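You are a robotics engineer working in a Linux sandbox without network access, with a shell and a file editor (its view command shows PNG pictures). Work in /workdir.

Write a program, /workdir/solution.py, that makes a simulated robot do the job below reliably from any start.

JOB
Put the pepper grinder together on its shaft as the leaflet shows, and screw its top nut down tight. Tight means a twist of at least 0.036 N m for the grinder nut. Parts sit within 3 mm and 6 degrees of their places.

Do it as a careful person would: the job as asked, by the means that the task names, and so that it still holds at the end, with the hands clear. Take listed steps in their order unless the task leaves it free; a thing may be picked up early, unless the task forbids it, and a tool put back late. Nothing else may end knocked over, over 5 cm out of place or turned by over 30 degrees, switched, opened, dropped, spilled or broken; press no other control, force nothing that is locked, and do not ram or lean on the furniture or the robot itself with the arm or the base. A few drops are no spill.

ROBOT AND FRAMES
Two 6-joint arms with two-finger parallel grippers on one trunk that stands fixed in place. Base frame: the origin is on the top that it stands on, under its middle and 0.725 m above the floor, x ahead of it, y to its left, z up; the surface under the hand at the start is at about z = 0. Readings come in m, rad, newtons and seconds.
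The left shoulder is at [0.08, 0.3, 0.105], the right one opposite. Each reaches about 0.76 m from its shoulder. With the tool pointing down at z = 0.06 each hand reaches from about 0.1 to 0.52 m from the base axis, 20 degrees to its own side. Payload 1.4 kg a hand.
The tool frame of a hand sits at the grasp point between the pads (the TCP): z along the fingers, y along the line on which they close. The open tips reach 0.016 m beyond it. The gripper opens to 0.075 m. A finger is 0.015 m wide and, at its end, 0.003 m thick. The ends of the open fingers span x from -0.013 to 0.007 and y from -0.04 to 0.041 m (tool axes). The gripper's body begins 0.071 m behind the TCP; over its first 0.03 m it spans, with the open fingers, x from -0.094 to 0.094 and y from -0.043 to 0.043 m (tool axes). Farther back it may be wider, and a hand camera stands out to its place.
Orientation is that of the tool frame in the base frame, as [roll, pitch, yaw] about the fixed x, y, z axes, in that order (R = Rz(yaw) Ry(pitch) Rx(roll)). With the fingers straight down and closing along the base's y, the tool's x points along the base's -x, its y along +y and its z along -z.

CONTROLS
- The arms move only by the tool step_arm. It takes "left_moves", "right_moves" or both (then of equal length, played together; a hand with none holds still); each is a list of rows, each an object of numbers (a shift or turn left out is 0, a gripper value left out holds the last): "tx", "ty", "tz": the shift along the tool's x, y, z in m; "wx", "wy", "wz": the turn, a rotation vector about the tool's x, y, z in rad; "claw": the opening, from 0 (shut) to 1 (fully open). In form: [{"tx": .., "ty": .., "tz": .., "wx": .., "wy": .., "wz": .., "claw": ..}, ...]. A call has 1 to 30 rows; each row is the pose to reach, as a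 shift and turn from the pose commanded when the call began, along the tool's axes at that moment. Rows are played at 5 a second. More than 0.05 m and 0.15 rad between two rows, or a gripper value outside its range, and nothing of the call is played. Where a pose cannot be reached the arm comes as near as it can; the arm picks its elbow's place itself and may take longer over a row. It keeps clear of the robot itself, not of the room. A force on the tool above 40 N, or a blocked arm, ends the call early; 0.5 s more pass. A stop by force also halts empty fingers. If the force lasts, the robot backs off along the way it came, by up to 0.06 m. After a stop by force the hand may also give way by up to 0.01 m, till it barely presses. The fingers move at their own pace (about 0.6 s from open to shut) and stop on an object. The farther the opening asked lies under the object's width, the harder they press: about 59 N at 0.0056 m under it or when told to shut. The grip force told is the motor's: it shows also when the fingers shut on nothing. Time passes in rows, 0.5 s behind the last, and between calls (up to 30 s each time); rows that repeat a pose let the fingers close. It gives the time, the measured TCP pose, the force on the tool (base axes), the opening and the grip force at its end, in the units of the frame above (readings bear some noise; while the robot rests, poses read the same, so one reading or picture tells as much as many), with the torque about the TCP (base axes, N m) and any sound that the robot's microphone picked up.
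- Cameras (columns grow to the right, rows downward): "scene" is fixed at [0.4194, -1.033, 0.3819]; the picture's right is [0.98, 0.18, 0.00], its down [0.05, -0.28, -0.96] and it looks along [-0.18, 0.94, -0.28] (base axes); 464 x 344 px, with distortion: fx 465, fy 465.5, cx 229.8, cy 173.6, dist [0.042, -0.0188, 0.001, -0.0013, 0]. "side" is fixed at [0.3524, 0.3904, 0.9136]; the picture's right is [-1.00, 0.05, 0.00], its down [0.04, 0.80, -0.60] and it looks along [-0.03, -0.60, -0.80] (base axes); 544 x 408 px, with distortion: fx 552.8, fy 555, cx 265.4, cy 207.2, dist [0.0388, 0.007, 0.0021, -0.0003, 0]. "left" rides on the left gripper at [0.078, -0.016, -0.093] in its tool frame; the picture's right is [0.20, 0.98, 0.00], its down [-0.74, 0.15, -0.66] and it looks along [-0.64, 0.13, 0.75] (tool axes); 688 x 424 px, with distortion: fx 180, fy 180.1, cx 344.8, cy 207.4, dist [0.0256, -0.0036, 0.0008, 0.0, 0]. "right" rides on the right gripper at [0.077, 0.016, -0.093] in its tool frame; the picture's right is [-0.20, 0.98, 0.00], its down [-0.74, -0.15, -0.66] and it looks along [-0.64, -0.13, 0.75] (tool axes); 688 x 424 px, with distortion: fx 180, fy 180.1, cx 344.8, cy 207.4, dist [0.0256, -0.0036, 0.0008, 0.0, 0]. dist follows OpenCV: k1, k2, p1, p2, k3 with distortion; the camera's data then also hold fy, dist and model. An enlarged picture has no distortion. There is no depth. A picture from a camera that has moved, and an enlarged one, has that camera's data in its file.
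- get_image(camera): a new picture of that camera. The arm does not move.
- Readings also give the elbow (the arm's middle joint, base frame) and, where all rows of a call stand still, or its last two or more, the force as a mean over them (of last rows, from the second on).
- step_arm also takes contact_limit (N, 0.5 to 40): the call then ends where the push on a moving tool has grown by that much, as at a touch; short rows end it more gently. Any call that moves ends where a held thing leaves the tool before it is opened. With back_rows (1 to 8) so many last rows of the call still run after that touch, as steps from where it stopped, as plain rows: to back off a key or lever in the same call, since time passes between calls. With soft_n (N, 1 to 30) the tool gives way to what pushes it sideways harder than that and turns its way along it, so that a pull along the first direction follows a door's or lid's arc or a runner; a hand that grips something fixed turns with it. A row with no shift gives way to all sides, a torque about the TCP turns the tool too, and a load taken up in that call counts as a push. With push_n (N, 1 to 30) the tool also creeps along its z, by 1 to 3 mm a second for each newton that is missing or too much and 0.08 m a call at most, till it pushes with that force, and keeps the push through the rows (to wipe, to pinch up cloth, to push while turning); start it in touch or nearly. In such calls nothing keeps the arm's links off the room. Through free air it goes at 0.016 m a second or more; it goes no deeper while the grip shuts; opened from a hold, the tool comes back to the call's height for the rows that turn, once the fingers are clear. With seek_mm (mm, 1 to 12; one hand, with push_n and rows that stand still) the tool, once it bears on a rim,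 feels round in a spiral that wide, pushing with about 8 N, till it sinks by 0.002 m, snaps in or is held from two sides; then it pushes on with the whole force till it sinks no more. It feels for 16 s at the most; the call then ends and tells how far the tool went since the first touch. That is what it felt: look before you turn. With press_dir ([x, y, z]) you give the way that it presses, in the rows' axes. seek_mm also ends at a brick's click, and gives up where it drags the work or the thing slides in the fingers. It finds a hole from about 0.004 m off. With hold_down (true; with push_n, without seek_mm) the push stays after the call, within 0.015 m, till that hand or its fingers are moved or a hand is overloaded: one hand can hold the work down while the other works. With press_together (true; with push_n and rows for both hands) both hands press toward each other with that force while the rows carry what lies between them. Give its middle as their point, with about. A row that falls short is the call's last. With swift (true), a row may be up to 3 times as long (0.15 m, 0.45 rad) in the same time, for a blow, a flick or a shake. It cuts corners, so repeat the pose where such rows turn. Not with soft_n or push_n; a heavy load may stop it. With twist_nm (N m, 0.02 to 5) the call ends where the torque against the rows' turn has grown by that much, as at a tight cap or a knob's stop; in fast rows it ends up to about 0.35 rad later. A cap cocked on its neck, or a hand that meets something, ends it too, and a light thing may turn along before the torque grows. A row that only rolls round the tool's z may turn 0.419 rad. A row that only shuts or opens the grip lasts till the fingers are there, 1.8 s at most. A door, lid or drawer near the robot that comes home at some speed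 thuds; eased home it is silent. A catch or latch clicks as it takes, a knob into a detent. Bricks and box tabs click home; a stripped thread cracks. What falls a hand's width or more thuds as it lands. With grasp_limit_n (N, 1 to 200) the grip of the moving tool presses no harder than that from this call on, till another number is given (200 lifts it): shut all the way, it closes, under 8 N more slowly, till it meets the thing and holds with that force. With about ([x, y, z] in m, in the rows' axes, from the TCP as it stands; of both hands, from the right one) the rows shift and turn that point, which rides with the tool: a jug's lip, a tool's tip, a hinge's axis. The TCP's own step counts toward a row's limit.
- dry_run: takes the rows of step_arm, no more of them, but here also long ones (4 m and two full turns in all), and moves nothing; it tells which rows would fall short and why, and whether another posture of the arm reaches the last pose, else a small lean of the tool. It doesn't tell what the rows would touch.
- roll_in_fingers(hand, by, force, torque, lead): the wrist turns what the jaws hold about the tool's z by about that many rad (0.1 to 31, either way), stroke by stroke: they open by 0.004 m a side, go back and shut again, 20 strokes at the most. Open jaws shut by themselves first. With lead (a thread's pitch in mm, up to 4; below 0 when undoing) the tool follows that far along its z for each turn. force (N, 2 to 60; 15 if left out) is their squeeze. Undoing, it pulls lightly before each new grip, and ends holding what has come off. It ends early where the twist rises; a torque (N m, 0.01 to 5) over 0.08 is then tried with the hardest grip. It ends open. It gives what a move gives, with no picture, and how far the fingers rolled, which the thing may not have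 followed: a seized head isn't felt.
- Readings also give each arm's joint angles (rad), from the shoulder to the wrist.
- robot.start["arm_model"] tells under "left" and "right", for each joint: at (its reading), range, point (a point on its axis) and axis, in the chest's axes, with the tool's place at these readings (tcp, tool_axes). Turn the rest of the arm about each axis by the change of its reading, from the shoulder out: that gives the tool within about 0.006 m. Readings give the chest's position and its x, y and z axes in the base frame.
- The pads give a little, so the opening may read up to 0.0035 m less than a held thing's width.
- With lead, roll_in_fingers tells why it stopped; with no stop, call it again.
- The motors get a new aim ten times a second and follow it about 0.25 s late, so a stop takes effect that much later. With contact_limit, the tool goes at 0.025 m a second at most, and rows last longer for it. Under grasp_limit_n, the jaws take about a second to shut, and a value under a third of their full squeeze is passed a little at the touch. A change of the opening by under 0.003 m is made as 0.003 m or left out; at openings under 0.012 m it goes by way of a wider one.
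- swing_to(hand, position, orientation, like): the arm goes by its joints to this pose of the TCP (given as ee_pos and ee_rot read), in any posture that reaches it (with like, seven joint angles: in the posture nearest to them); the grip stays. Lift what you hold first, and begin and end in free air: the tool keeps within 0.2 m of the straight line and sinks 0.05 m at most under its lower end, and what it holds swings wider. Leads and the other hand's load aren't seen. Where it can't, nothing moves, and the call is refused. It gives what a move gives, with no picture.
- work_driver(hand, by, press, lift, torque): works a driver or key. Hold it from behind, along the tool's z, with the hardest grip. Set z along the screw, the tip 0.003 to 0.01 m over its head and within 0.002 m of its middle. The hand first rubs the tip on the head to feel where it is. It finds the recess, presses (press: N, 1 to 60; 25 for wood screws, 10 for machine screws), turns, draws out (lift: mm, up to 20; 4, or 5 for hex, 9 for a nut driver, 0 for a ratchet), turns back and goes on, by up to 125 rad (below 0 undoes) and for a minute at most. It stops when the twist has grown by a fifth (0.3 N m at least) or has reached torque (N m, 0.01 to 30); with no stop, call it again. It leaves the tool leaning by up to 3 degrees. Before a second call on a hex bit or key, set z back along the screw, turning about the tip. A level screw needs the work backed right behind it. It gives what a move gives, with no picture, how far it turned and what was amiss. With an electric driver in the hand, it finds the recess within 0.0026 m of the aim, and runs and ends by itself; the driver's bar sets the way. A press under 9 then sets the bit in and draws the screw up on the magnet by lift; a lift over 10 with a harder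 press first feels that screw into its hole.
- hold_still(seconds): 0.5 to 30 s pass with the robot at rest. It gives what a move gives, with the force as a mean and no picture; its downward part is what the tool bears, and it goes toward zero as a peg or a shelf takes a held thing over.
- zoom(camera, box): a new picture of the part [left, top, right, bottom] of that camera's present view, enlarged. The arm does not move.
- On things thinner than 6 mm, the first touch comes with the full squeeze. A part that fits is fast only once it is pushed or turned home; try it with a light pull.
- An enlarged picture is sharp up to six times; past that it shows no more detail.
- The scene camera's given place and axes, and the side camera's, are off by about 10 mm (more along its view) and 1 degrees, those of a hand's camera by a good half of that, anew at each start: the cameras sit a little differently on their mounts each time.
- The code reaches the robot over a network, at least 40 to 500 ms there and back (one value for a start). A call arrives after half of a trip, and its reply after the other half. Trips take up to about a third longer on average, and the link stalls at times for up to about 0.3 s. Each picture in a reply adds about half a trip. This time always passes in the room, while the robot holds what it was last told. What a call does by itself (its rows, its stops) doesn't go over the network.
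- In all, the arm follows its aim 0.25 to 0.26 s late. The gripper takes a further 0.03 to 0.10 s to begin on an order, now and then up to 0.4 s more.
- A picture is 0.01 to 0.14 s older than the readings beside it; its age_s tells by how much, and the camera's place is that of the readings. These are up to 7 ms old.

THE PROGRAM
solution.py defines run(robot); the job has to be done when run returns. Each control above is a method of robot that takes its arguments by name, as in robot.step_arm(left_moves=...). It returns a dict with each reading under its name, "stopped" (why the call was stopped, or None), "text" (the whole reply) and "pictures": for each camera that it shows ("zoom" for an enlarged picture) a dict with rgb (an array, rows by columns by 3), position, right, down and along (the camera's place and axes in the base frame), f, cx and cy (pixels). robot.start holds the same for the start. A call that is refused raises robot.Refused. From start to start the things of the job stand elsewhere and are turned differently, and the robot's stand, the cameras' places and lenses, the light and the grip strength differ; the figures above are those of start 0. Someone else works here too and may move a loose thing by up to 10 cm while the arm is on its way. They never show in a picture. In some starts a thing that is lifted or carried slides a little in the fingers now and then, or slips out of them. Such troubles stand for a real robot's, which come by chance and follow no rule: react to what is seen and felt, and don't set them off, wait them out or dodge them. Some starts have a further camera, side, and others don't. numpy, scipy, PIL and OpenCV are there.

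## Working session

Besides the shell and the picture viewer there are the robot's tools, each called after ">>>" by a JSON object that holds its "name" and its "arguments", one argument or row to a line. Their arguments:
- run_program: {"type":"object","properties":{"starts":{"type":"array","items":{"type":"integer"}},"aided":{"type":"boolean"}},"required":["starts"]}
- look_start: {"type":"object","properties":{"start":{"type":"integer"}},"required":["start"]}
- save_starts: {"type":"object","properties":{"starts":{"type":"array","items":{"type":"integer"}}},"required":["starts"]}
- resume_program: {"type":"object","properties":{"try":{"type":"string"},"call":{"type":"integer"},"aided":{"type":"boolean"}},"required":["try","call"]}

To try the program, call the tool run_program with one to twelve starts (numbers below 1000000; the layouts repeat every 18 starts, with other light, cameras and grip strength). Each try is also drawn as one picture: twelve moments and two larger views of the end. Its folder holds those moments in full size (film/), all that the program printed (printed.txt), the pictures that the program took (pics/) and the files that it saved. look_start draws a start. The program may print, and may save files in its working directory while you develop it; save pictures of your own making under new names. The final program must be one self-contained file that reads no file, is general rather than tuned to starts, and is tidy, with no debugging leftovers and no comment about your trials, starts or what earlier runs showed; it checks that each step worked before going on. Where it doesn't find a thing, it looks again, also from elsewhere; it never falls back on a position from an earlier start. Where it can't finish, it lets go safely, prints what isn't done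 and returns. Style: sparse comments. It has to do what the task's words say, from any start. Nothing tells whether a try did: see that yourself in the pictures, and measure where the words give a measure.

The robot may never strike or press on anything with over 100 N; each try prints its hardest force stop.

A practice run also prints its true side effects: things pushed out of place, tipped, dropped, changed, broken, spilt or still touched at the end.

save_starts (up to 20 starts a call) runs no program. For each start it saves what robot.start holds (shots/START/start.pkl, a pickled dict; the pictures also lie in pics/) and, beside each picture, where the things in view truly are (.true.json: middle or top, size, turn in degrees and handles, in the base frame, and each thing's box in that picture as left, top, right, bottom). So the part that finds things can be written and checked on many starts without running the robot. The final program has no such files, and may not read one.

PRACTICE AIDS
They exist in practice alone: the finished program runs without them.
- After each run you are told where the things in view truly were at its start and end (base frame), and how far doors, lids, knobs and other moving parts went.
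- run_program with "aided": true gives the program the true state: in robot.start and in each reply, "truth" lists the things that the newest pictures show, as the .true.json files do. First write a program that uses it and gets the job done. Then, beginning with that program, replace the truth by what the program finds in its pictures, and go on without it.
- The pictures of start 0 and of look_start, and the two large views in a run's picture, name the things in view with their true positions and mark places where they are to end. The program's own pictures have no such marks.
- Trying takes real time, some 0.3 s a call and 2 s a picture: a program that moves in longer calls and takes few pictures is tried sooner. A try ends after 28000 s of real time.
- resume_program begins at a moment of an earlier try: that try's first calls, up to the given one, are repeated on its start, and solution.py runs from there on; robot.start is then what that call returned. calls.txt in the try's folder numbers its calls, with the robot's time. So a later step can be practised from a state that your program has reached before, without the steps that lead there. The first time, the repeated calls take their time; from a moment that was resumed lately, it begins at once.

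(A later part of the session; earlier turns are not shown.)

```bash
cd /workdir && cat dev/src/e_arm.py dev/src/f_space.py dev/src/g0_board.py
```

```text
SHOULDER = np.array([0.02, 0, 0.105])
UPPER_ARM = np.array([0, 0, 0.264])
FOREARM = np.array([-0.06, 0, 0.245])
WRIST = np.array([0, 0, 0.074])
HAND = np.array([0.044, 0, 0.1663])
ROOT_BALLS, ARM_BALLS = 5, 14
STIFFNESS = np.array([350, 350, 350, 17, 13, 13])

# The arm's errors: its base, joint offsets, sag per N m, what changes with posture, the camera's mount.
BASE, ZERO, SAG, DRIFT, MOUNT = (slice(k, k + 6) for k in range(0, 30, 6))
DRIFT_SIGMA = np.array([0.2, 0.2, 0.2, 0.25, 0.25, 0.25]) * DEG


class Arm:
    """One arm: its kinematics, what is known of its errors, and its motions."""

    def __init__(self, robot, side):
        self.robot, self.side = robot, side
        start = robot.start
        model = start["arm_model"][side]
        self.foot = (np.array(model["point"][0]) + start["chest position"]) * [1, 1, 0]
        limits = np.array(model["range"])[[0, 1, 3, 4, 5, 6]]
        limits[0], limits[4] = np.abs(limits[0]).min() * np.array([-1, 1]), limits[4] - np.pi / 2
        self.low, self.high = limits.T
        self.errors = np.zeros(30)
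        self.cov = spread([0.01, 0.01, 0.004], [DEG, DEG, 2 * DEG], [1.5 * DEG] * 6,
                          np.array([1e-3, 0.1, 0.2, 0.6, 0.6, 1e-3]) * DEG, DRIFT_SIGMA,
                          [0.005] * 3, [0.5 * DEG] * 3)
        self.q = None
        self.take(start)
        self.lens = start["pictures"][side]
        self.mount = inv(self.reading) @ camera_pose(self.lens)
        self.load = None
        self.calibrated = False
        self.wanted = 0.7
        self.find_fingers(self.lens)

    def links(self, q):
        """The places of shoulder, elbow and wrist pitch, the wrist's frame and the tool's pose."""
        yaw = about(2, q[..., 0])
        pitches = [yaw @ about(1, q[..., 1:k].sum(-1)) for k in (2, 3, 4)]
        shoulder = self.foot + yaw @ SHOULDER
        elbow = shoulder + pitches[0] @ UPPER_ARM
        pitch = elbow + pitches[1] @ FOREARM
        wrist = pose(pitches[2], pitch + pitches[2] @ WRIST)
        R = pitches[2] @ about(0, q[..., 4]) @ about(2, q[..., 5])
        return shoulder, elbow, pitch, wrist, pose(R, wrist[..., :3, 3] + R @ HAND)

    def solve(self, T):
        """The joint angles for tool poses; a pose beyond reach gets an elbow angle out of range."""
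        R = T[..., :3, :3]
        wrist = T[..., :3, 3] - R @ HAND - self.foot
        yaw = np.arctan2(wrist[..., 1], wrist[..., 0])
        M = about(2, -yaw) @ R
        pitch = np.arctan2(M[..., 0, 2], M[..., 2, 2]) % (2 * np.pi)
        out = np.hypot(wrist[..., 0], wrist[..., 1]) - WRIST[2] * np.sin(pitch) - SHOULDER[0]
        up = wrist[..., 2] - WRIST[2] * np.cos(pitch) - SHOULDER[2]
        a, b = UPPER_ARM[2], np.linalg.norm(FOREARM)
        bend = np.arccos(np.clip((out ** 2 + up ** 2 - a * a - b * b) / (2 * a * b), -1, 1))
        shoulder = np.arctan2(out, up) - np.arctan2(b * np.sin(bend), a + b * np.cos(bend))
        elbow = bend + np.arctan2(-FOREARM[0], FOREARM[2])
        return np.stack([yaw, shoulder, elbow, pitch - shoulder - elbow,
                         -np.arcsin(np.clip(M[..., 1, 2], -1, 1)), np.arctan2(M[..., 1, 0], M[..., 1, 1])], -1)

    def slack(self, q):
        """How far the joints are from their ends and the arm from being stretched out."""
        return np.minimum(np.minimum(q - self.low, self.high - q).min(-1), q[..., 2] - 0.42)

    def bent(self, q, errors):
        shoulder, elbow, pitch, wrist, tool = self.links(q)
        hand = apply(tool, [-HAND[0], 0, -0.085])
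        out = about(2, q[..., 0])[..., :, 0]
        weights = ((elbow, 12.0), (pitch, 8.0), (wrist[..., :3, 3], 5.0), (hand, 7.0))
        torque = np.zeros_like(q)
        for k, joint in enumerate((shoulder, elbow, pitch)):
            torque[..., k + 1] = sum(w * ((p - joint) * out).sum(-1) for p, w in weights[k:])
        torque[..., 4] = 7.0 * (np.cross(hand - wrist[..., :3, 3], -UP) * wrist[..., :3, 0]).sum(-1)
        return errors[ZERO] + errors[DRIFT] + errors[SAG] * (torque - [0, 6, 5, 0, 0, 0])

    def stand(self, errors):
        return nudged(pose(p=self.foot), errors[BASE]) @ pose(p=-self.foot)

    def tool_at(self, q, errors=None):
        """The true pose of the tool at these joint readings."""
        errors = self.errors if errors is None else errors
        return self.stand(errors) @ self.links(q + self.bent(q, errors))[-1]

    def joints_for(self, T):
        """The joint readings at which the tool truly has this pose."""
        q = self.solve(inv(self.stand(self.errors)) @ T)
        return q - self.bent(q - self.bent(q, self.errors), self.errors)

    def eye(self, errors=None):
        """The true pose of the camera in the tool's frame."""
        return nudged(np.eye(4), (self.errors if errors is None else errors)[MOUNT]) @ self.mount

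    def camera_at(self, q, errors=None):
        return self.tool_at(q, errors) @ self.eye(errors)

    @property
    def tool(self):
        return self.tool_at(self.q)

    @property
    def held(self):
        return Estimate(self.tool @ self.load.T, None, self.load.shape)

    def sensitivity(self):
        here = self.camera_at(self.q)
        return np.array([offset(self.camera_at(self.q, self.errors + 1e-5 * d), here) for d in np.eye(30)]).T / 1e-5

    def camera(self):
        H = self.sensitivity()
        return Estimate(self.camera_at(self.q), H @ self.cov @ H.T + spread([0.15 * MM] * 3, [0.04 * DEG] * 3))

    def learn(self, seen):
        """Corrects the errors by a camera pose that was fitted, starting from self.camera()."""
        H, expected, eye = self.sensitivity(), self.camera(), self.eye()
        gain = self.cov @ H.T @ np.linalg.inv(expected.cov)
        for _ in range(2):
            self.errors = self.errors + gain @ (offset(seen.T, self.camera_at(self.q)))
        self.cov = self.cov - gain @ (expected.cov - seen.cov) @ gain.T
        if self.load:
            self.load.T = self.eye() @ inv(eye) @ self.load.T

    def find_fingers(self, picture):
        """Corrects the camera's mount, once, by where a picture shows the open fingers clearly."""
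        if self.wanted is None:
            return
        view, k, sight = View(picture, Estimate(self.eye())), slice(MOUNT.start, MOUNT.start + 3), unit(self.mount[:3, 3])
        tries = [Estimate(pose(p=depth * sight), None, gripper_shape(self.width)) for depth in np.arange(-3, 4) * 0.005]
        shares = [follow(view, fingers, spread([0.005] * 3, [1e-4] * 3)) for fingers in tries]
        if max(shares) < self.wanted:
            self.wanted -= 0.05
            return
        fingers, self.wanted = tries[np.argmax(shares)], None
        gain = self.cov[:, k] @ np.linalg.inv(self.cov[k, k] + 4 * fingers.cov[:3, :3] + spread([0.3 * MM] * 3))
        self.errors = self.errors - gain @ fingers.at
        self.cov = self.cov - gain @ self.cov[k]

    def take(self, reply):
        """Takes over the readings of a reply."""
        turn = Rotation.from_euler("xyz", reply[self.side + "_ee_rot"]).as_matrix()
        self.reading = pose(turn, reply[self.side + "_ee_pos"])
        self.width = reply[self.side + "_width"]
        q = self.solve(self.reading)
        if self.q is not None:
            keep = np.ones(30)
            keep[DRIFT] = np.exp(-np.linalg.norm(q - self.q) / 1.5)
            self.errors = self.errors * keep
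            self.cov = self.cov * np.outer(keep, keep)
            self.cov[DRIFT, DRIFT] += np.diag((1 - keep[DRIFT] ** 2) * DRIFT_SIGMA ** 2)
        self.q = q

    def balls(self, q, width, coarse=False):
        """Centres and radii of balls that cover the arm, the hand and the fingers, in this order."""
        shoulder, elbow, pitch, wrist, tool = self.links(q + self.bent(q, self.errors))
        along = np.linspace(0, 1, 6)[:, None]
        centres = [self.foot + np.array([[0.35], [1]]) * (shoulder - self.foot)[..., None, :],
                   shoulder[..., None, :] + along[1:5] * (elbow - shoulder)[..., None, :],
                   elbow[..., None, :] + along * (pitch - elbow)[..., None, :] + 0.03 * np.sin(np.pi * along) * UP,
                   apply(wrist, [[-0.04, 0, 0], [-0.065, 0, 0]])]
        radii = [0.05, 0.05, 0.045, 0.045, 0.045, 0.055, 0.065, 0.06, 0.05, 0.045, 0.045, 0.045, 0.036, 0.036]
        eye = apply(self.mount, [0, 0, -0.014])
        stalk = np.c_[eye + np.linspace(0.2, 0.8, 6)[:, None] * ([-HAND[0], 0, -0.115] - eye), np.full(6, 0.008)]
        if coarse:
            hand = np.r_[[(*eye, 0.022), (-0.044, 0, -0.085, 0.07), (-0.044, 0, -0.15, 0.035)], stalk[::2],
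                         [(x, side * (width / 2 + 0.004), z, r) for side in (-1, 1) for x, z, r in
                          ((-0.002, 0.004, 0.015), (-0.016, -0.022, 0.026), (-0.06, -0.045, 0.035))]]
        else:
            fingers = [(FINGER_BALLS + [0, width / 2, 0, 0]) * [1, side, 1, 1] for side in (-1, 1)]
            hand = np.vstack([[(*eye, 0.022)], stalk, PALM_BALLS, *fingers])
        centres = np.concatenate(centres + [apply(tool, hand[:, :3])], -2)
        return apply(self.stand(self.errors), centres), np.r_[radii, hand[:, 3]]

    def command(self, rows, **options):
        reply = self.robot.step_arm(**{self.side + "_moves": rows}, **options)
        self.take(reply)
        return reply["stopped"]

    def play(self, path, rest=0, claw=None, **options):
        """Runs through these joint readings, one row each. Returns why it stopped early, if it did."""
        poses = self.links(np.asarray(path))[-1]
        origin = self.reading
        while len(poses):
            steps = inv(origin) @ poses[:30 - rest]
            values = np.c_[steps[:, :3, 3], rotvec(steps[:, :3, :3])]
            count = int(np.argmax(np.r_[np.linalg.norm(values[:, 3:], axis=1) > 2.5, True]))
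            rows = [dict(zip(("tx", "ty", "tz", "wx", "wy", "wz"), map(float, v))) for v in values[:count]]
            if claw is not None:
                rows[0]["claw"] = float(np.clip(claw / OPENING, 0, 1))
            origin, poses = poses[count - 1], poses[count:]
            stopped = self.command(rows + rows[-1:] * (0 if len(poses) else rest), **options)
            if stopped:
                return stopped
        return None

    def swing(self, q, speed=0.035, **options):
        """Goes straight in joint space."""
        path = np.linspace(self.q, q, 40)
        poses = self.links(path)[-1]
        steps = inv(poses[:-1]) @ poses[1:]
        pace = np.maximum(np.linalg.norm(steps[:, :3, 3], axis=1) / speed,
                          np.linalg.norm(rotvec(steps[:, :3, :3]), axis=1) / 0.13).max()
        return self.play(np.linspace(self.q, q, int(pace * 39) + 2)[1:], **options)

    def line(self, T, speed=0.02, start=None):
        """Joint readings along the straight line to a true tool pose."""
        start = self.tool if start is None else start
        d = offset(T, start)
        count = int(max(np.linalg.norm(d[:3]) / speed, np.linalg.norm(d[3:]) / 0.1)) + 1
        return self.joints_for(np.array([nudged(start, d * (k + 1) / count) for k in range(count)]))

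    def move(self, T, speed=0.02, **options):
        return self.play(self.line(T, speed), **options)

    def settle(self, T, within=0.5 * MM, tries=4):
        """Corrects the pose till the readings agree with it."""
        for _ in range(tries):
            d = offset(T, self.tool)
            if np.linalg.norm(d[:3]) < within and np.linalg.norm(d[3:]) < 0.7 * DEG:
                break
            if self.move(T, rest=1):
                raise Trouble("the hand has met something")

    def bear(self, force):
        """Aims the soft joints beyond where they stand, so that the fingers press straight down by so many N more."""
        pinches = apply(self.links(self.q + 1e-4 * np.eye(7, 6))[-1], PINCH)
        levers = (pinches[:6, 2] - pinches[6, 2]) / 1e-4
        return self.play(np.linspace(self.q, self.q - force * levers / STIFFNESS, 5)[1:], rest=2)

    def set_claw(self, width, **options):
        return self.command([{"claw": float(np.clip(width / OPENING, 0, 1))}], **options)


POST = Balls(np.array([(0, 0, 0.02), (-0.005, 0, 0.07)] + [(-0.2 * z, 0, z) for z in np.arange(0.12, 0.7, 0.04)]),
             np.array([0.06, 0.05] + [0.035] * 15))
ARM_BASE = Hull(box((-0.05, 0.05), (-0.112, 0.112), (-0.001, 0.006)) + box((-0.05, 0.05), (-0.05, 0.05), (0.12,)))
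BESIDE_TABLE = Hull(box((0.3, 1.5), (0.39, 1.5), (-0.1, 1.5)))


class Space:
    """What one arm has to keep clear of: bodies, each with the room it is given, a floor and two sides."""

    def __init__(self, arm, bodies, floor, sides, width, load):
        self.arm, self.bodies, self.floor, self.sides = arm, bodies, floor, sides
        self.width, self.load = width, load

    def gaps(self, q, snug=1.0):
        """For each posture, the gap to each thing; those to the floor and to bodies without room count snug times."""
        q = np.atleast_2d(q)
        if len(q) > 300:
            return np.vstack([self.gaps(q[k:k + 300], snug) for k in range(0, len(q), 300)])
        centres, radii = self.arm.balls(q, self.width)
        if self.load is not None:
            inside = np.linspace(-1, 1, 3) * max(self.load.shape.height / 2 - self.load.shape.radius / 2, 0)
            held = apply(self.arm.tool_at(q) @ self.load.T, inside[:, None] * UP)
            centres, radii = np.concatenate([centres, held], 1), np.r_[radii, [1.15 * self.load.shape.radius] * 3]
        own = np.linalg.norm(centres[:, :ROOT_BALLS, None] - centres[:, None, ARM_BALLS::4], axis=3)
        gaps = [((centres[..., 2] - radii)[:, ROOT_BALLS + 1:].min(1) - self.floor) * snug,
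                (np.minimum(centres[..., 1] - self.sides[0], self.sides[1] - centres[..., 1]) - radii).min(1),
                (own - radii[:ROOT_BALLS, None] - radii[ARM_BALLS::4]).min((1, 2)) - 0.02]
        for body, room in self.bodies:
            gap = (body.shape.distance(apply(inv(body.T), centres[:, 2:])) - radii[2:]).min(1)
            gaps.append(gap - room if room else gap * snug)
        return np.array(gaps).T

    def clearance(self, q, snug=1.0):
        return self.gaps(q, snug).min(1)

    def open_between(self, a, b, margin):
        """Whether the joint-space line is clear; near its ends it may be as tight as they are."""
        count = int(np.abs(b - a).max() / 0.03) + 3
        gaps = self.gaps(np.linspace(a, b, count))
        run = np.linspace(0, np.abs(b - a).max(), count)[:, None] * 0.05
        return bool((gaps >= np.minimum(np.minimum(gaps[0] + run, gaps[-1] + run[::-1]) - 1.5 * MM, margin)).all())

    def allows(self, path):
        """Whether a short move, which may lead close by things, runs into nothing."""
        path = np.r_[[self.arm.q], path]
        gaps, slack = self.gaps(path), self.arm.slack(path)
        return bool((gaps >= np.minimum(gaps[0], 0) - 0.004).all() and slack.min() >= min(slack[0], 0) - 0.01)

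    def above(self, q):
        """The posture raised at the shoulder till it clears the floor, if nothing is in the way."""
        raised = q - np.outer(np.arange(14) * 0.05, np.eye(6)[1])
        over = raised[(self.gaps(raised)[:, 0] > 0.01) & (self.arm.slack(raised) > 0.03)]
        return over[0] if len(over) and self.open_between(q, over[0], 0.005) else q

    def route(self, goal, margin):
        """Joint-space corners from the arm's posture to the goal, or None."""
        if self.arm.slack(goal) < 0 or self.gaps(goal)[0, 1:].min() < -2 * MM:
            return None
        start, end = self.above(self.arm.q), self.above(goal)
        middle = self.connect(start, end, margin)
        if middle is None:
            return None
        corners = [self.arm.q, start, *middle, goal]
        return [b for a, b in zip(corners, corners[1:]) if np.abs(b - a).max() > 1e-6]

    def connect(self, start, goal, margin):
        if self.open_between(start, goal, margin):
            return [goal]
        random = np.random.default_rng(0)
        low = np.minimum(start, goal) - [0.7, 1.0, 0.8, 0.7, 0.4, 0.6]
        high = np.maximum(start, goal) + [0.7, 0.2, 0.6, 0.3, 0.4, 0.6]
        near = [q + random.normal(0, 0.2, (60, 6)) - [0, 0.2, 0, 0, 0, 0] for q in (start, goal)]
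        lifted = [q - [0, up, 0, 0, 0, 0] for q in (start, goal) for up in (0.15, 0.3, 0.5)]
        stops = np.vstack(near + lifted + [random.uniform(low, high, (160, 6))])
        stops = stops[self.arm.slack(stops) > 0.03]
        stops = np.vstack([start, goal, stops[self.clearance(stops) > margin]])
        length = np.linalg.norm((stops[:, None] - stops) * [1, 1, 1, 0.7, 0.6, 0.4], axis=2) + 0.15
        checked = set()
        for _ in range(400):
            cost, before = csgraph.dijkstra(length, indices=1, return_predecessors=True)
            if not np.isfinite(cost[0]):
                break
            corners = [0]
            while corners[-1] != 1:
                corners.append(before[corners[-1]])
            for leg in zip(corners, corners[1:]):
                if leg not in checked and not self.open_between(*stops[list(leg)], margin):
                    length[leg] = length[leg[::-1]] = 0
                    break
                checked.add(leg)
            else:
                return list(stops[corners[1:]])
        return None


def grid(xs, ys, z=0.0):
    return np.dstack([*np.meshgrid(xs, ys), np.full((len(ys), len(xs)), z)])


def is_green(colours):
    return (colours[..., 0] > 0) & (colours[..., 0] + colours[..., 1] > 0.2) & (colours[..., 2] > 3.6)


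def is_wood(colours):
    return (colours[..., 0] < -0.08) & (colours[..., 1] > 0.2)


def is_paper(colours):
    return (np.abs(colours[..., :2]).sum(-1) < 0.2) & (colours[..., 2] > 4.6)


def find_board(views):
    """The board, from the green that these views show; their cameras are corrected with it."""
    cell = 0.005
    points = grid(np.arange(-0.1, 1.0, cell), np.arange(-0.75, 0.75, cell), BOARD_TOP)
    votes = np.zeros(points.shape[:2], np.float32)
    for view in views:
        colours = view.colours(points)
        seen = view.unblocked(points.reshape(-1, 3), view.blockers).reshape(votes.shape)
        votes += seen * (1.1 * is_green(colours) - 0.9 * is_wood(colours) - 0.1)
    span = np.arange(-66, 67) * cell
    best = (-np.inf, None)
    for turn in np.arange(-90, 90, 2) * DEG:
        outside = (np.abs(grid(span, span) @ about(2, turn))[..., :2] - BOARD_HALF).max(2)
        kernel = np.where(outside < 0, 1, -0.5 * (outside < 0.05)).astype(np.float32)
        score = cv2.filter2D(np.clip(votes, -1.5, 1.5), -1, kernel, borderType=cv2.BORDER_CONSTANT)
        if score.max() > best[0]:
            best = (score.max(), pose(about(2, turn), points.reshape(-1, 3)[score.argmax()] * [1, 1, 0]))
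    board = Estimate(best[1], spread(0.015, 0.015, 0, 0, 0, 3 * DEG), BOARD)
    fit(views, [board], (30, 24, 18, 14, 10, 7, 5, 3, 2, 2))
    return Estimate(board.T, None, BOARD)


def find_leaflet(views, board):
    """The leaflet, which stands by one of the board's sides and faces it."""
    steps = np.array(box(np.arange(-0.12, 0.121, 0.005), np.arange(0.01, 0.071, 0.005), np.arange(-6, 7) * DEG))
    moves = pose(about(2, steps[:, 2]), steps * [1, 1, 0])
    sheet = np.array([(x, 0.146 * up, 0.265 * up) for x in np.linspace(-0.2, 0.2, 9) for up in np.linspace(0.1, 0.9, 5)])
    best = (-np.inf, None)
    for k in range(4):
        side = board.T @ pose(about(2, k * np.pi / 2)) @ pose(p=[0, BOARD_HALF[1 - k % 2], 0])
        guess, score = Estimate(side @ pose(p=[0, 0.04, 0]), None, SHEET), np.zeros(len(moves))
        for view in views:
            points, _, normals = view.outline(guess, gap=8)
            if len(points):
                moved = apply(side @ moves @ inv(guess.T), points)
                score += view.clarity(view.project(moved), normals).sum(1) / max(len(points), 40)
            moved = apply(side @ moves, sheet)
            seen = view.unblocked(apply(guess.T, sheet), view.blockers)
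            colours = view.colours(moved)
            score += (seen * (1.0 * is_paper(colours) - is_wood(colours) - is_green(colours))).mean(1)
        if score.max() > best[0]:
            best = (score.max(), side @ moves[score.argmax()])
    return Estimate(best[1], spread(0.01, 0.01, 0, 0, 0, 2 * DEG), SHEET)
```

```bash
cd /workdir && cat dev/src/g_scene.py
```

```text
LOOK_ALIKE = dict(head="barrel", barrel="head", cone="nut", nut="cone")


def hand_poses(headings, leans):
    """Turns of the tool with its fingers leaning forward from straight down and closing level."""
    return about(2, headings) @ about(1, np.pi - leans)


def seated(name, lift=0.0):
    """The pose, in the foot's frame, of a part at its place or so much above it."""
    return pose(p=[0, 0, SEAT[name] + lift + (SHAPES[name].height - SHAFT.height) / 2])


def righted(foot, tilt):
    """The pose of the foot, rocked back on the board till it leans no more than this."""
    lean, half = np.cross(UP, foot.axis), SHAFT.height / 2
    x, y, _ = foot.at - half * foot.axis
    return pose(rot(unit(lean) * min(np.linalg.norm(lean), tilt)), [x, y, BOARD_TOP]) @ pose(p=half * UP)


def around(body, extra):
    """The corners of a box round a body."""
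    r, h = body.shape.radius + extra, body.shape.height / 2 + extra
    return apply(body.T, box((-r, r), (-r, r), (-h, h)))


class Scene:
    """What is known of the things on the table, and the looking that keeps it true."""

    def __init__(self, robot):
        self.robot = robot
        self.random = np.random.default_rng(0)
        self.arms = [Arm(robot, side) for side in ("right", "left")]
        self.board = self.leaflet = self.foot = None
        self.loose, self.last_seen, self.tried = {}, {}, {}
        self.stack = {}  # the poses of the parts on the shaft, in the foot's frame
        self.views = []

    def begin(self):
        """Finds board and leaflet in the first pictures, then looks over the table."""
        bodies = [self.body_of(arm) for arm in self.arms] + [Estimate(np.eye(4), None, POST)]
        views = [self.view(arm, arm.camera(), arm.lens) for arm in self.arms]
        views += [View(picture, Estimate(camera_pose(picture), spread([0.015] * 3, [DEG] * 3)), bodies)
                  for name, picture in self.robot.start["pictures"].items() if name not in ("right", "left")]
        self.board = find_board(views)
        first = [view for view in views if support(view, self.board)[0] > 0.4]
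        if not first:
            raise Trouble("the board is not in sight")
        for arm, view in zip(self.arms, views):
            if view in first:
                arm.learn(view.camera)
        self.leaflet = find_leaflet(first, self.board)
        self.survey(self.area(0.07), 6)
        self.leaflet.T = find_leaflet(first + self.views, self.board).T

    # --- where things are

    def mounted(self):
        if self.foot is None:
            return {}
        return {name: Estimate(self.foot.T @ T, None, SHAPES[name]) for name, T in self.stack.items()}

    def standing(self, without=None):
        things = {**self.loose, **self.mounted(), "foot": self.foot}
        return [thing for name, thing in things.items() if thing is not None and name != without]

    def missing(self):
        known = [*self.loose, *self.stack] + ["foot"] * (self.foot is not None)
        return [name for name in ("foot", "guide", "head", "barrel", "ring", "cone", "collar", "nut")
                if name not in known and SHAPES[name] not in [arm.load.shape for arm in self.arms if arm.load]]

    def forget(self, name, place):
        """Notes that a part is no longer where it was."""
        self.last_seen[name], self.tried[name], self.views = place, [], []
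        self.loose.pop(name, None)
        self.stack.pop(name, None)
        if name == "foot":
            self.foot = None

    def body_of(self, arm):
        return Estimate(np.eye(4), None, Balls(*arm.balls(arm.q, arm.width, coarse=True)))

    def other(self, arm):
        return self.arms[arm is self.arms[0]]

    def post(self, arm):
        return Estimate(pose(p=arm.errors[:3]), None, POST)

    def disc(self):
        return Estimate(self.foot.T @ pose(p=[0, 0, (DISC.height - SHAFT.height) / 2]), None, DISC)

    def assembly(self, T, cov, doubtful=()):
        """The foot with the parts on it; the doubtful ones only block the sight."""
        names = sorted(self.stack, key=lambda name: name in doubtful)
        pieces = [SHAPES["foot"]] + [Placed(SHAPES[name], self.stack[name]) for name in names]
        return Estimate(T, cov, Union(pieces, 1 + sum(name not in doubtful for name in names)))

    def seat(self, name, lift=0.0):
        return self.foot.T @ seated(name, lift)

    def area(self, beyond):
        """Points on the table, up to so far beyond the board."""
        xs, ys = (np.arange(-reach, reach + 1e-6, 0.03) for reach in BOARD_HALF + beyond)
        points = apply(self.board.T, grid(xs, ys, 0.02).reshape(-1, 3))
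        return points[self.within_reach(points)]

    def within_reach(self, points):
        x, y, _ = apply(inv(self.leaflet.T), points).T
        near = np.min([np.linalg.norm(points - arm.foot, axis=1) for arm in self.arms], 0) < 0.7
        return near & ((np.abs(x) > 0.21) | (y < 0)) & (BESIDE_TABLE.distance(points) > 0.04) & (points[:, 0] > -0.08)

    # --- getting about

    def space(self, arm, width=None, load=None, without=None, floor=0.0):
        doubt = (0,) if self.arms[0].calibrated else (-0.06, 0.06)
        bodies = [(Estimate(self.leaflet.T @ pose(p=[x, 0, 0]), None, LEAFLET), 0.004) for x in doubt]
        bodies += [(self.board, 0), (self.post(arm), 0.015), (self.body_of(self.other(arm)), 0.03),
                   (Estimate(np.eye(4), None, BESIDE_TABLE), 0.001)]
        bodies += [(part, 0.003) for name, part in self.loose.items() if name != without]
        bodies += [(part, 0) for name, part in self.mounted().items() if name != without]
        if self.foot is not None:
            bodies += [(self.disc(), 0), (Estimate(self.foot.T, None, SHAFT), 0)]
        sides = min(-0.46, apply(self.board.T, BOARD.corners)[:, 1].min() - 0.17), 0.46
        return Space(arm, bodies, floor, sides, arm.width if width is None else width, load)

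    def way(self):
        """The space for free moves: above whatever may stand on the table unnoticed."""
        return self.space(self.arm, load=self.arm.load, floor=0.15 if self.foot is None else 0.09)

    def drive(self, corners):
        arm = self.arm
        for corner in corners:
            if arm.swing(corner, rest=int(corner is corners[-1])):
                raise Trouble("the arm was stopped on its way")
            if np.abs(offset(arm.tool, arm.tool_at(corner)) / ([0.02] * 3 + [0.12] * 3)).max() > 1:
                raise Trouble("the arm fell short on its way")

    def go_to_any(self, postures, margin=0.025):
        """Takes the working arm to the first of these postures that there is a way to."""
        for room in (margin, margin / 2):
            for q in postures[:4]:
                corners = self.way().route(q, room)
                if corners is not None:
                    self.drive(corners)
                    return True
        return False

    def travel(self, T):
        if not self.go_to_any([self.arm.joints_for(T)]):
            raise Trouble("there is no clear way for the arm")

    def parking(self):
        """Postures with the working arm folded up over its base, first those that leave the other most room."""
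        arm, other = self.arm, self.other(self.arm)
        q = self.random.uniform([-1.2, -0.3, 1.2, 0.9, 0, 0], [1.2, 0.3, 2.0, 1.45, 0, 0], (600, 6))
        room = np.minimum(self.way().clearance(q), 0.04)
        work = [self.board] + [self.loose[name] for name in ORDER if name in self.loose][:1]
        busy = np.vstack([np.linspace(thing.at + 0.12 * UP, (thing.at + other.foot) / 2 + 0.3 * UP, 4) for thing in work])
        centres, _ = arm.balls(q, arm.width, coarse=True)
        away = np.linalg.norm(centres[:, ROOT_BALLS:, None] - busy, axis=3).min((1, 2))
        return q[np.argsort(-10 * room - away)]

    def park(self):
        if not self.go_to_any(self.parking()):
            raise Trouble("there is no place to put the arm away")

    def use(self, arm):
        if arm is not self.arm:
            self.park()
            self.arm = arm
        if not arm.calibrated:
            self.survey(self.area(0.0), 5)

    # --- looking

    def pixels(self, points):
        """Where these points fall in the working hand's picture, and that picture's size."""
        local, lens = apply(inv(self.arm.camera_at(self.arm.q)), points), self.arm.lens
        flat = local[..., :2] / np.maximum(local[..., 2:], 0.02)
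        bulge = 1 + lens["dist"][0] * (flat ** 2).sum(-1, keepdims=True)
        return [lens["cx"], lens["cy"]] + lens["f"] * flat * bulge, np.array(lens["rgb"].shape[1::-1])

    def in_sight(self, point):
        pixel, size = self.pixels(point)
        return bool((np.abs(pixel - size / 2) < size / 2).all())

    def picture(self, points=None):
        """A new view of the working hand's camera: the whole picture, or enlarged round these points."""
        arm = self.arm
        if points is None:
            whole = self.robot.get_image(camera=arm.side)["pictures"][arm.side]
            arm.find_fingers(whole)
            return self.view(arm, arm.camera(), whole)
        pixels, size = self.pixels(points)
        pixels = np.clip(pixels, 0, size)
        half = size * np.clip((np.ptp(pixels, axis=0) / size).max(), 1 / 6, 0.9) / 2
        middle = np.clip((pixels.min(0) + pixels.max(0)) / 2, half, size - half)
        frame = [int(round(x)) for x in np.r_[middle - half, middle + half]]
        return self.view(arm, arm.camera(), self.robot.zoom(camera=arm.side, box=frame)["pictures"]["zoom"])

    def view(self, arm, camera, picture):
        blockers = [self.body_of(self.other(arm)), self.post(arm)] + [self.leaflet] * (self.leaflet is not None)
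        riders = [Estimate(inv(arm.eye()), None, gripper_shape(arm.width, 0.0006))]
        if arm.load:
            riders.append(Estimate(inv(arm.eye()) @ arm.load.T, None, arm.load.shape))
        return View(picture, camera, blockers, riders)

    def look(self):
        """Takes a whole picture and corrects the working arm by the board's edges in it."""
        view = self.picture()
        doubt = view.f[0] * np.sqrt(view.camera.cov.diagonal()[3:].max())
        fit([view], [self.board], [r for r in (30, 20, 12, 8) if r < 6 * doubt + 4] + [5, 3, 2, 2], self.standing())
        if support(view, self.board, self.standing())[0] > 0.4:
            self.arm.learn(view.camera)
        else:
            view.camera = self.arm.camera()
        return view

    def see_load(self):
        """Measures how the held part sits in the fingers, where it may have slid or swung. Returns the view."""
        arm, shape = self.arm, self.arm.load.shape
        view = self.picture(np.r_[around(arm.held, 0.006), [arm.held.at - (shape.height / 2 + 0.03) * UP]])
        rider, others = view.riders.pop(), self.standing()
        pinch = view.camera.T @ inv(arm.eye()) @ pose(p=PINCH)
        slips = [(depth * unit(arm.held.at - view.camera.at), 0) for depth in (0, 0.005, -0.005)]
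        slips += [(-slide * UP, swing) for slide in np.arange(0, min(shape.height, 0.04), 0.007) for swing in (0, 14, -14)]
        tries = []
        for shift, swing in slips + [(0 * UP, 30), (0 * UP, -30)]:
            swung = pinch @ pose(about(1, swing * DEG)) @ pose(p=-PINCH) @ arm.load.T
            held = Estimate(shifted(swung, shift), None, shape)
            for doubt in (3, 1)[not tries:]:
                follow(view, held, doubt ** 2 * spread([1.5 * MM] * 3, [3 * DEG] * 3), others)
            share, count = support(view, held, others)
            x, y, z = apply(inv(held.T), pinch[:3, 3])
            pinched = np.hypot(x, y) < shape.radius and abs(z) < shape.height / 2 + 0.005
            tries.append((pinched * share * min(count / 60, 1) - 0.04 * bool(tries), held))
            if tries[-1][0] > 0.65:
                break
        share, held = max(tries, key=lambda pair: pair[0])
        if share < 0.28:
            raise Trouble("the part is not to be seen between the fingers")
        rider.T = inv(view.camera.T) @ held.T
        arm.load.T = arm.eye() @ rider.T
        view.riders.append(rider)
        return view

    def see_foot(self, upper, doubtful=None):
        """Fits the foot, with what is on it, and the camera to this view and a lower one. False if it is gone."""
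        marks = [self.disc()] + [part for name, part in self.mounted().items() if name in ORDER[3:]]
        lowest = next((mark for mark in marks if self.in_sight(mark.at)), marks[0])
        views, loose, tries = [self.picture(around(lowest, 0.008)), upper], list(self.loose.values()), []
        self.arm.cov[BASE, BASE] += spread([0.3 * MM, 0.3 * MM, MM], [0.05 * DEG] * 3)
        ahead = unit((self.foot.at - upper.camera.at) * [1, 1, 0])
        rocking = np.r_[np.cross(ahead, UP) * SHAFT.height / 2, ahead]
        for doubt, tilt in ((0.0007, 0), (0.006, 0), (0.0007, DEG)):
            cov = self.foot.cov + spread(doubt, doubt, [0] * 4) + np.outer(rocking, rocking) * tilt ** 2
            camera = self.arm.camera()
            whole, prior = self.assembly(righted(self.foot, 0), cov), camera.cov
            for view in views:
                view.camera = camera
            search(views[0], whole, loose)
            fit(views[:1], [whole], (6, 4), loose)
            sure, camera.cov = self.assembly(whole.T, cov, (doubtful, *ORDER[:3])), prior
            fit(views, [sure], (16, 12, 8)[:3 * bool(tilt)] + (6, 4, 3, 2, 2), loose)
            shares, counts = np.array([support(view, sure, loose) for view in views]).T
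            tries.append((shares @ counts / (counts.sum() + 10) - 0.03 * len(tries), sure, camera))
            if tries[-1][0] > 0.58:
                break
        share, sure, upper.camera = max(tries, key=lambda found: found[0])
        if share > 0.36:
            self.foot = Estimate(righted(sure, 0.7 * DEG), sure.cov * spread(1, 1, [0] * 4), self.foot.shape)
            self.arm.learn(upper.camera)
        return share > 0.36

    def viewpoints(self, aims, ranges, margin, count):
        """Clear postures from which the camera looks at one of the aims from within these ranges."""
        arm, draw, aims = self.arm, self.random.uniform, self.random.choice(np.atleast_2d(aims), count)
        out = np.arctan2(aims[:, 1] - arm.foot[1], aims[:, 0] - arm.foot[0])
        R = hand_poses(out + draw(-1.5, 1.5, count), draw(-0.3, 0.9, count))
        sight = unit(np.c_[draw(-0.4, 0, count), draw(-0.3, 0.3, count), np.ones(count)])
        local = arm.eye()[:3, 3] + sight * draw(*ranges, count)[:, None]
        q = arm.joints_for(pose(R, aims - (R @ local[..., None])[..., 0]))
        q = q[arm.slack(q) > 0.12]
        return q[self.way().clearance(q) > margin] if len(q) else q

    def sights(self, q, points):
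        """How well each point would show from each posture: about 1 from 0.3 m straight above."""
        tools = self.arm.tool_at(q)
        eyes = apply(tools, self.arm.eye()[:3, 3])[:, None]
        x, y, z = np.moveaxis((points - eyes) @ tools[:, :3, :3], -1, 0)
        seen = (x > -0.65 * z) & (x < 0.1 * z) & (np.abs(y) < 1.1 * z)
        walls = [Estimate(self.leaflet.T, None, LEAFLET), self.body_of(self.other(self.arm))]
        tall = [Estimate(part.T, None, Balls(np.outer([-0.4, 0, 0.4], UP) * part.shape.height, part.shape.radius + 0.003))
                for part in self.standing("foot")]
        for body in walls + tall:
            seen &= ~body.shape.hides(apply(inv(body.T), points), apply(inv(body.T), eyes))
        distance = np.linalg.norm(points - eyes, axis=2)
        return seen * np.minimum(0.3 / distance, 1.2) ** 2 * (eyes - points)[..., 2] / distance

    def survey(self, area, count):
        """Looks over these points of the table from several sides."""
        unseen, been, self.views = np.ones(len(area)), [self.arm.q], self.views[-6:]
        for _ in range(count):
            q = self.viewpoints(area[unseen > np.median(unseen) - 1e-9], (0.22, 0.42), 0.035, 1000)[:120]
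            if not len(q):
                continue
            novelty = np.min([np.linalg.norm(q - b, axis=1) for b in been], 0)
            if self.go_to_any(q[np.argsort(-(self.sights(q, area) * unseen).sum(1) * np.minimum(novelty, 1.0))], 0.03):
                been.append(self.arm.q)
                self.views.append(self.look())
                unseen *= np.exp(-1.5 * self.sights(self.arm.q[None], area)[0])
        self.arm.calibrated |= count > 0

    def approach(self, point, size, eyes=(), slope=0.72):
        """Goes where the camera sees this point closely, and from another side than these eyes did."""
        q = self.viewpoints(point, (0.16, 0.45), 0.027, 2000)
        if not len(q):
            return False
        rays = self.arm.camera_at(q)[:, :3, 3] - point
        score = np.minimum(0.2 / np.linalg.norm(rays, axis=1), 1) * np.exp(-((unit(rays)[:, 2] - slope) / 0.3) ** 2)
        score *= (self.sights(q, point + size * directions(8) * [0.8, 0.8, 0.2]) > 0).mean(1) ** 3 + 1e-3
        for eye in eyes:
            score *= np.minimum(np.arccos(unit(rays) @ unit(eye - point)), 0.8)
        return self.go_to_any(q[np.argsort(-score)])

    def close_views(self, name, point):
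        """Enlarged views from two sides of what has the part's colour near this point."""
        views, size = [], (DISC if name == "foot" else SHAPES[name]).bound
        while len(views) < 2 and self.approach(point, size, [view.camera.at for view in views]):
            whole = self.look()
            places = self.spots([whole], name)
            if not views and not (np.linalg.norm((places - point)[:, :2], axis=1) < 0.02 + size).any():
                break
            views.append(self.picture(point + (0.025 + size) * directions(30) + [0, 0, 0.02 * (name == "foot")]))
        return views

    def fixtures(self):
        bases = [Estimate(pose(p=arm.foot + arm.errors[:3]), None, ARM_BASE) for arm in self.arms]
        return [Estimate(self.leaflet.T, None, LEAFLET), self.post(self.arm), *bases]

    def vacant(self, points):
        things = self.fixtures() + self.standing("foot")
        if self.foot is not None:
            things.append(Estimate(self.foot.T, None, SHAFT))
        return np.min([thing.shape.distance(apply(inv(thing.T), points)) for thing in things], 0) > 0.003

    def spots(self, views, name):
        colour = "barrel" if name == "foot" and "barrel" in self.stack else name
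        places = spots(views, self.board, colour, self.fixtures() + self.standing())
        return places[self.within_reach(places) & self.vacant(places)]

    def inspect(self, name, point):
        """Looks closely at a point, and notes the part, or the one like it, if it is there."""
        views = self.close_views(name, point)
        if len(views) < 2:
            return
        if name == "foot":
            tries = []
            for first in views:
                foot = self.assembly(pose(p=[*point[:2], BOARD_TOP + SHAFT.height / 2]), None)
                follow(first, foot, spread(0.012, 0.012, [0] * 4), self.standing())
                tries.append((min(follow(view, foot, spread(0.003, 0.003, [0] * 4), self.standing()) for view in views), foot))
            share, foot = max(tries, key=lambda pair: pair[0])
            if share > 0.35:
                self.foot = Estimate(foot.T, spread(0.002, 0.002, [0] * 4), SHAPES[name])
            return
        others = [self.board, *self.standing()]
        for _ in range(2):
            found = {n: recognise(views, self.board, n, point, others) for n in (name, LOOK_ALIKE.get(name))
                     if n in self.missing()}
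            best = max(found, key=lambda n: found[n][1])
            part, share = found[best]
            if share > 0.6 or np.linalg.norm((part.at - point)[:2]) < 0.004:
                break
            point = np.r_[part.at[:2], point[2]]
        if best in ALIKE_ENDS and part.axis[2] < 0:
            part.T = part.T @ pose(about(0, np.pi))
        rest = rest_of(self.board, part)
        if self.vacant(part.at) and share > (0.5 if rest is None else 0.42):
            part.T = pose(level_frame(part.axis), part.at) if rest is None else rest
            self.loose[best] = part

    def find(self, name, thorough):
        """Looks for a part in the views at hand, then round its last place, then ever farther and with both hands."""
        wide = self.area(0.22)
        near = wide[np.linalg.norm(wide - self.last_seen.get(name, wide[0] + 9), axis=1) < 0.14]
        rounds = [(self.arm, near, 0), (self.arm, near, 2), (self.arm, self.area(0.08), 5)]
        if thorough:
            rounds += [(self.arm, wide, 8)] + [(self.other(self.arm), wide, 6)] * (self.arm.load is None)
        tried = self.tried.setdefault(name, [])
        for arm, area, count in rounds:
            if count and not len(area):
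                continue
            self.use(arm)
            self.survey(area, count)
            places = self.spots(self.views, name)
            ranks = [k + 6 * sum(np.linalg.norm(place - old) < 0.012 for old in tried) for k, place in enumerate(places)]
            for point in places[np.argsort(ranks)[:3]]:
                tried.append(point)
                self.inspect(name, point)
                if name not in self.missing():
                    return True
        return False
```

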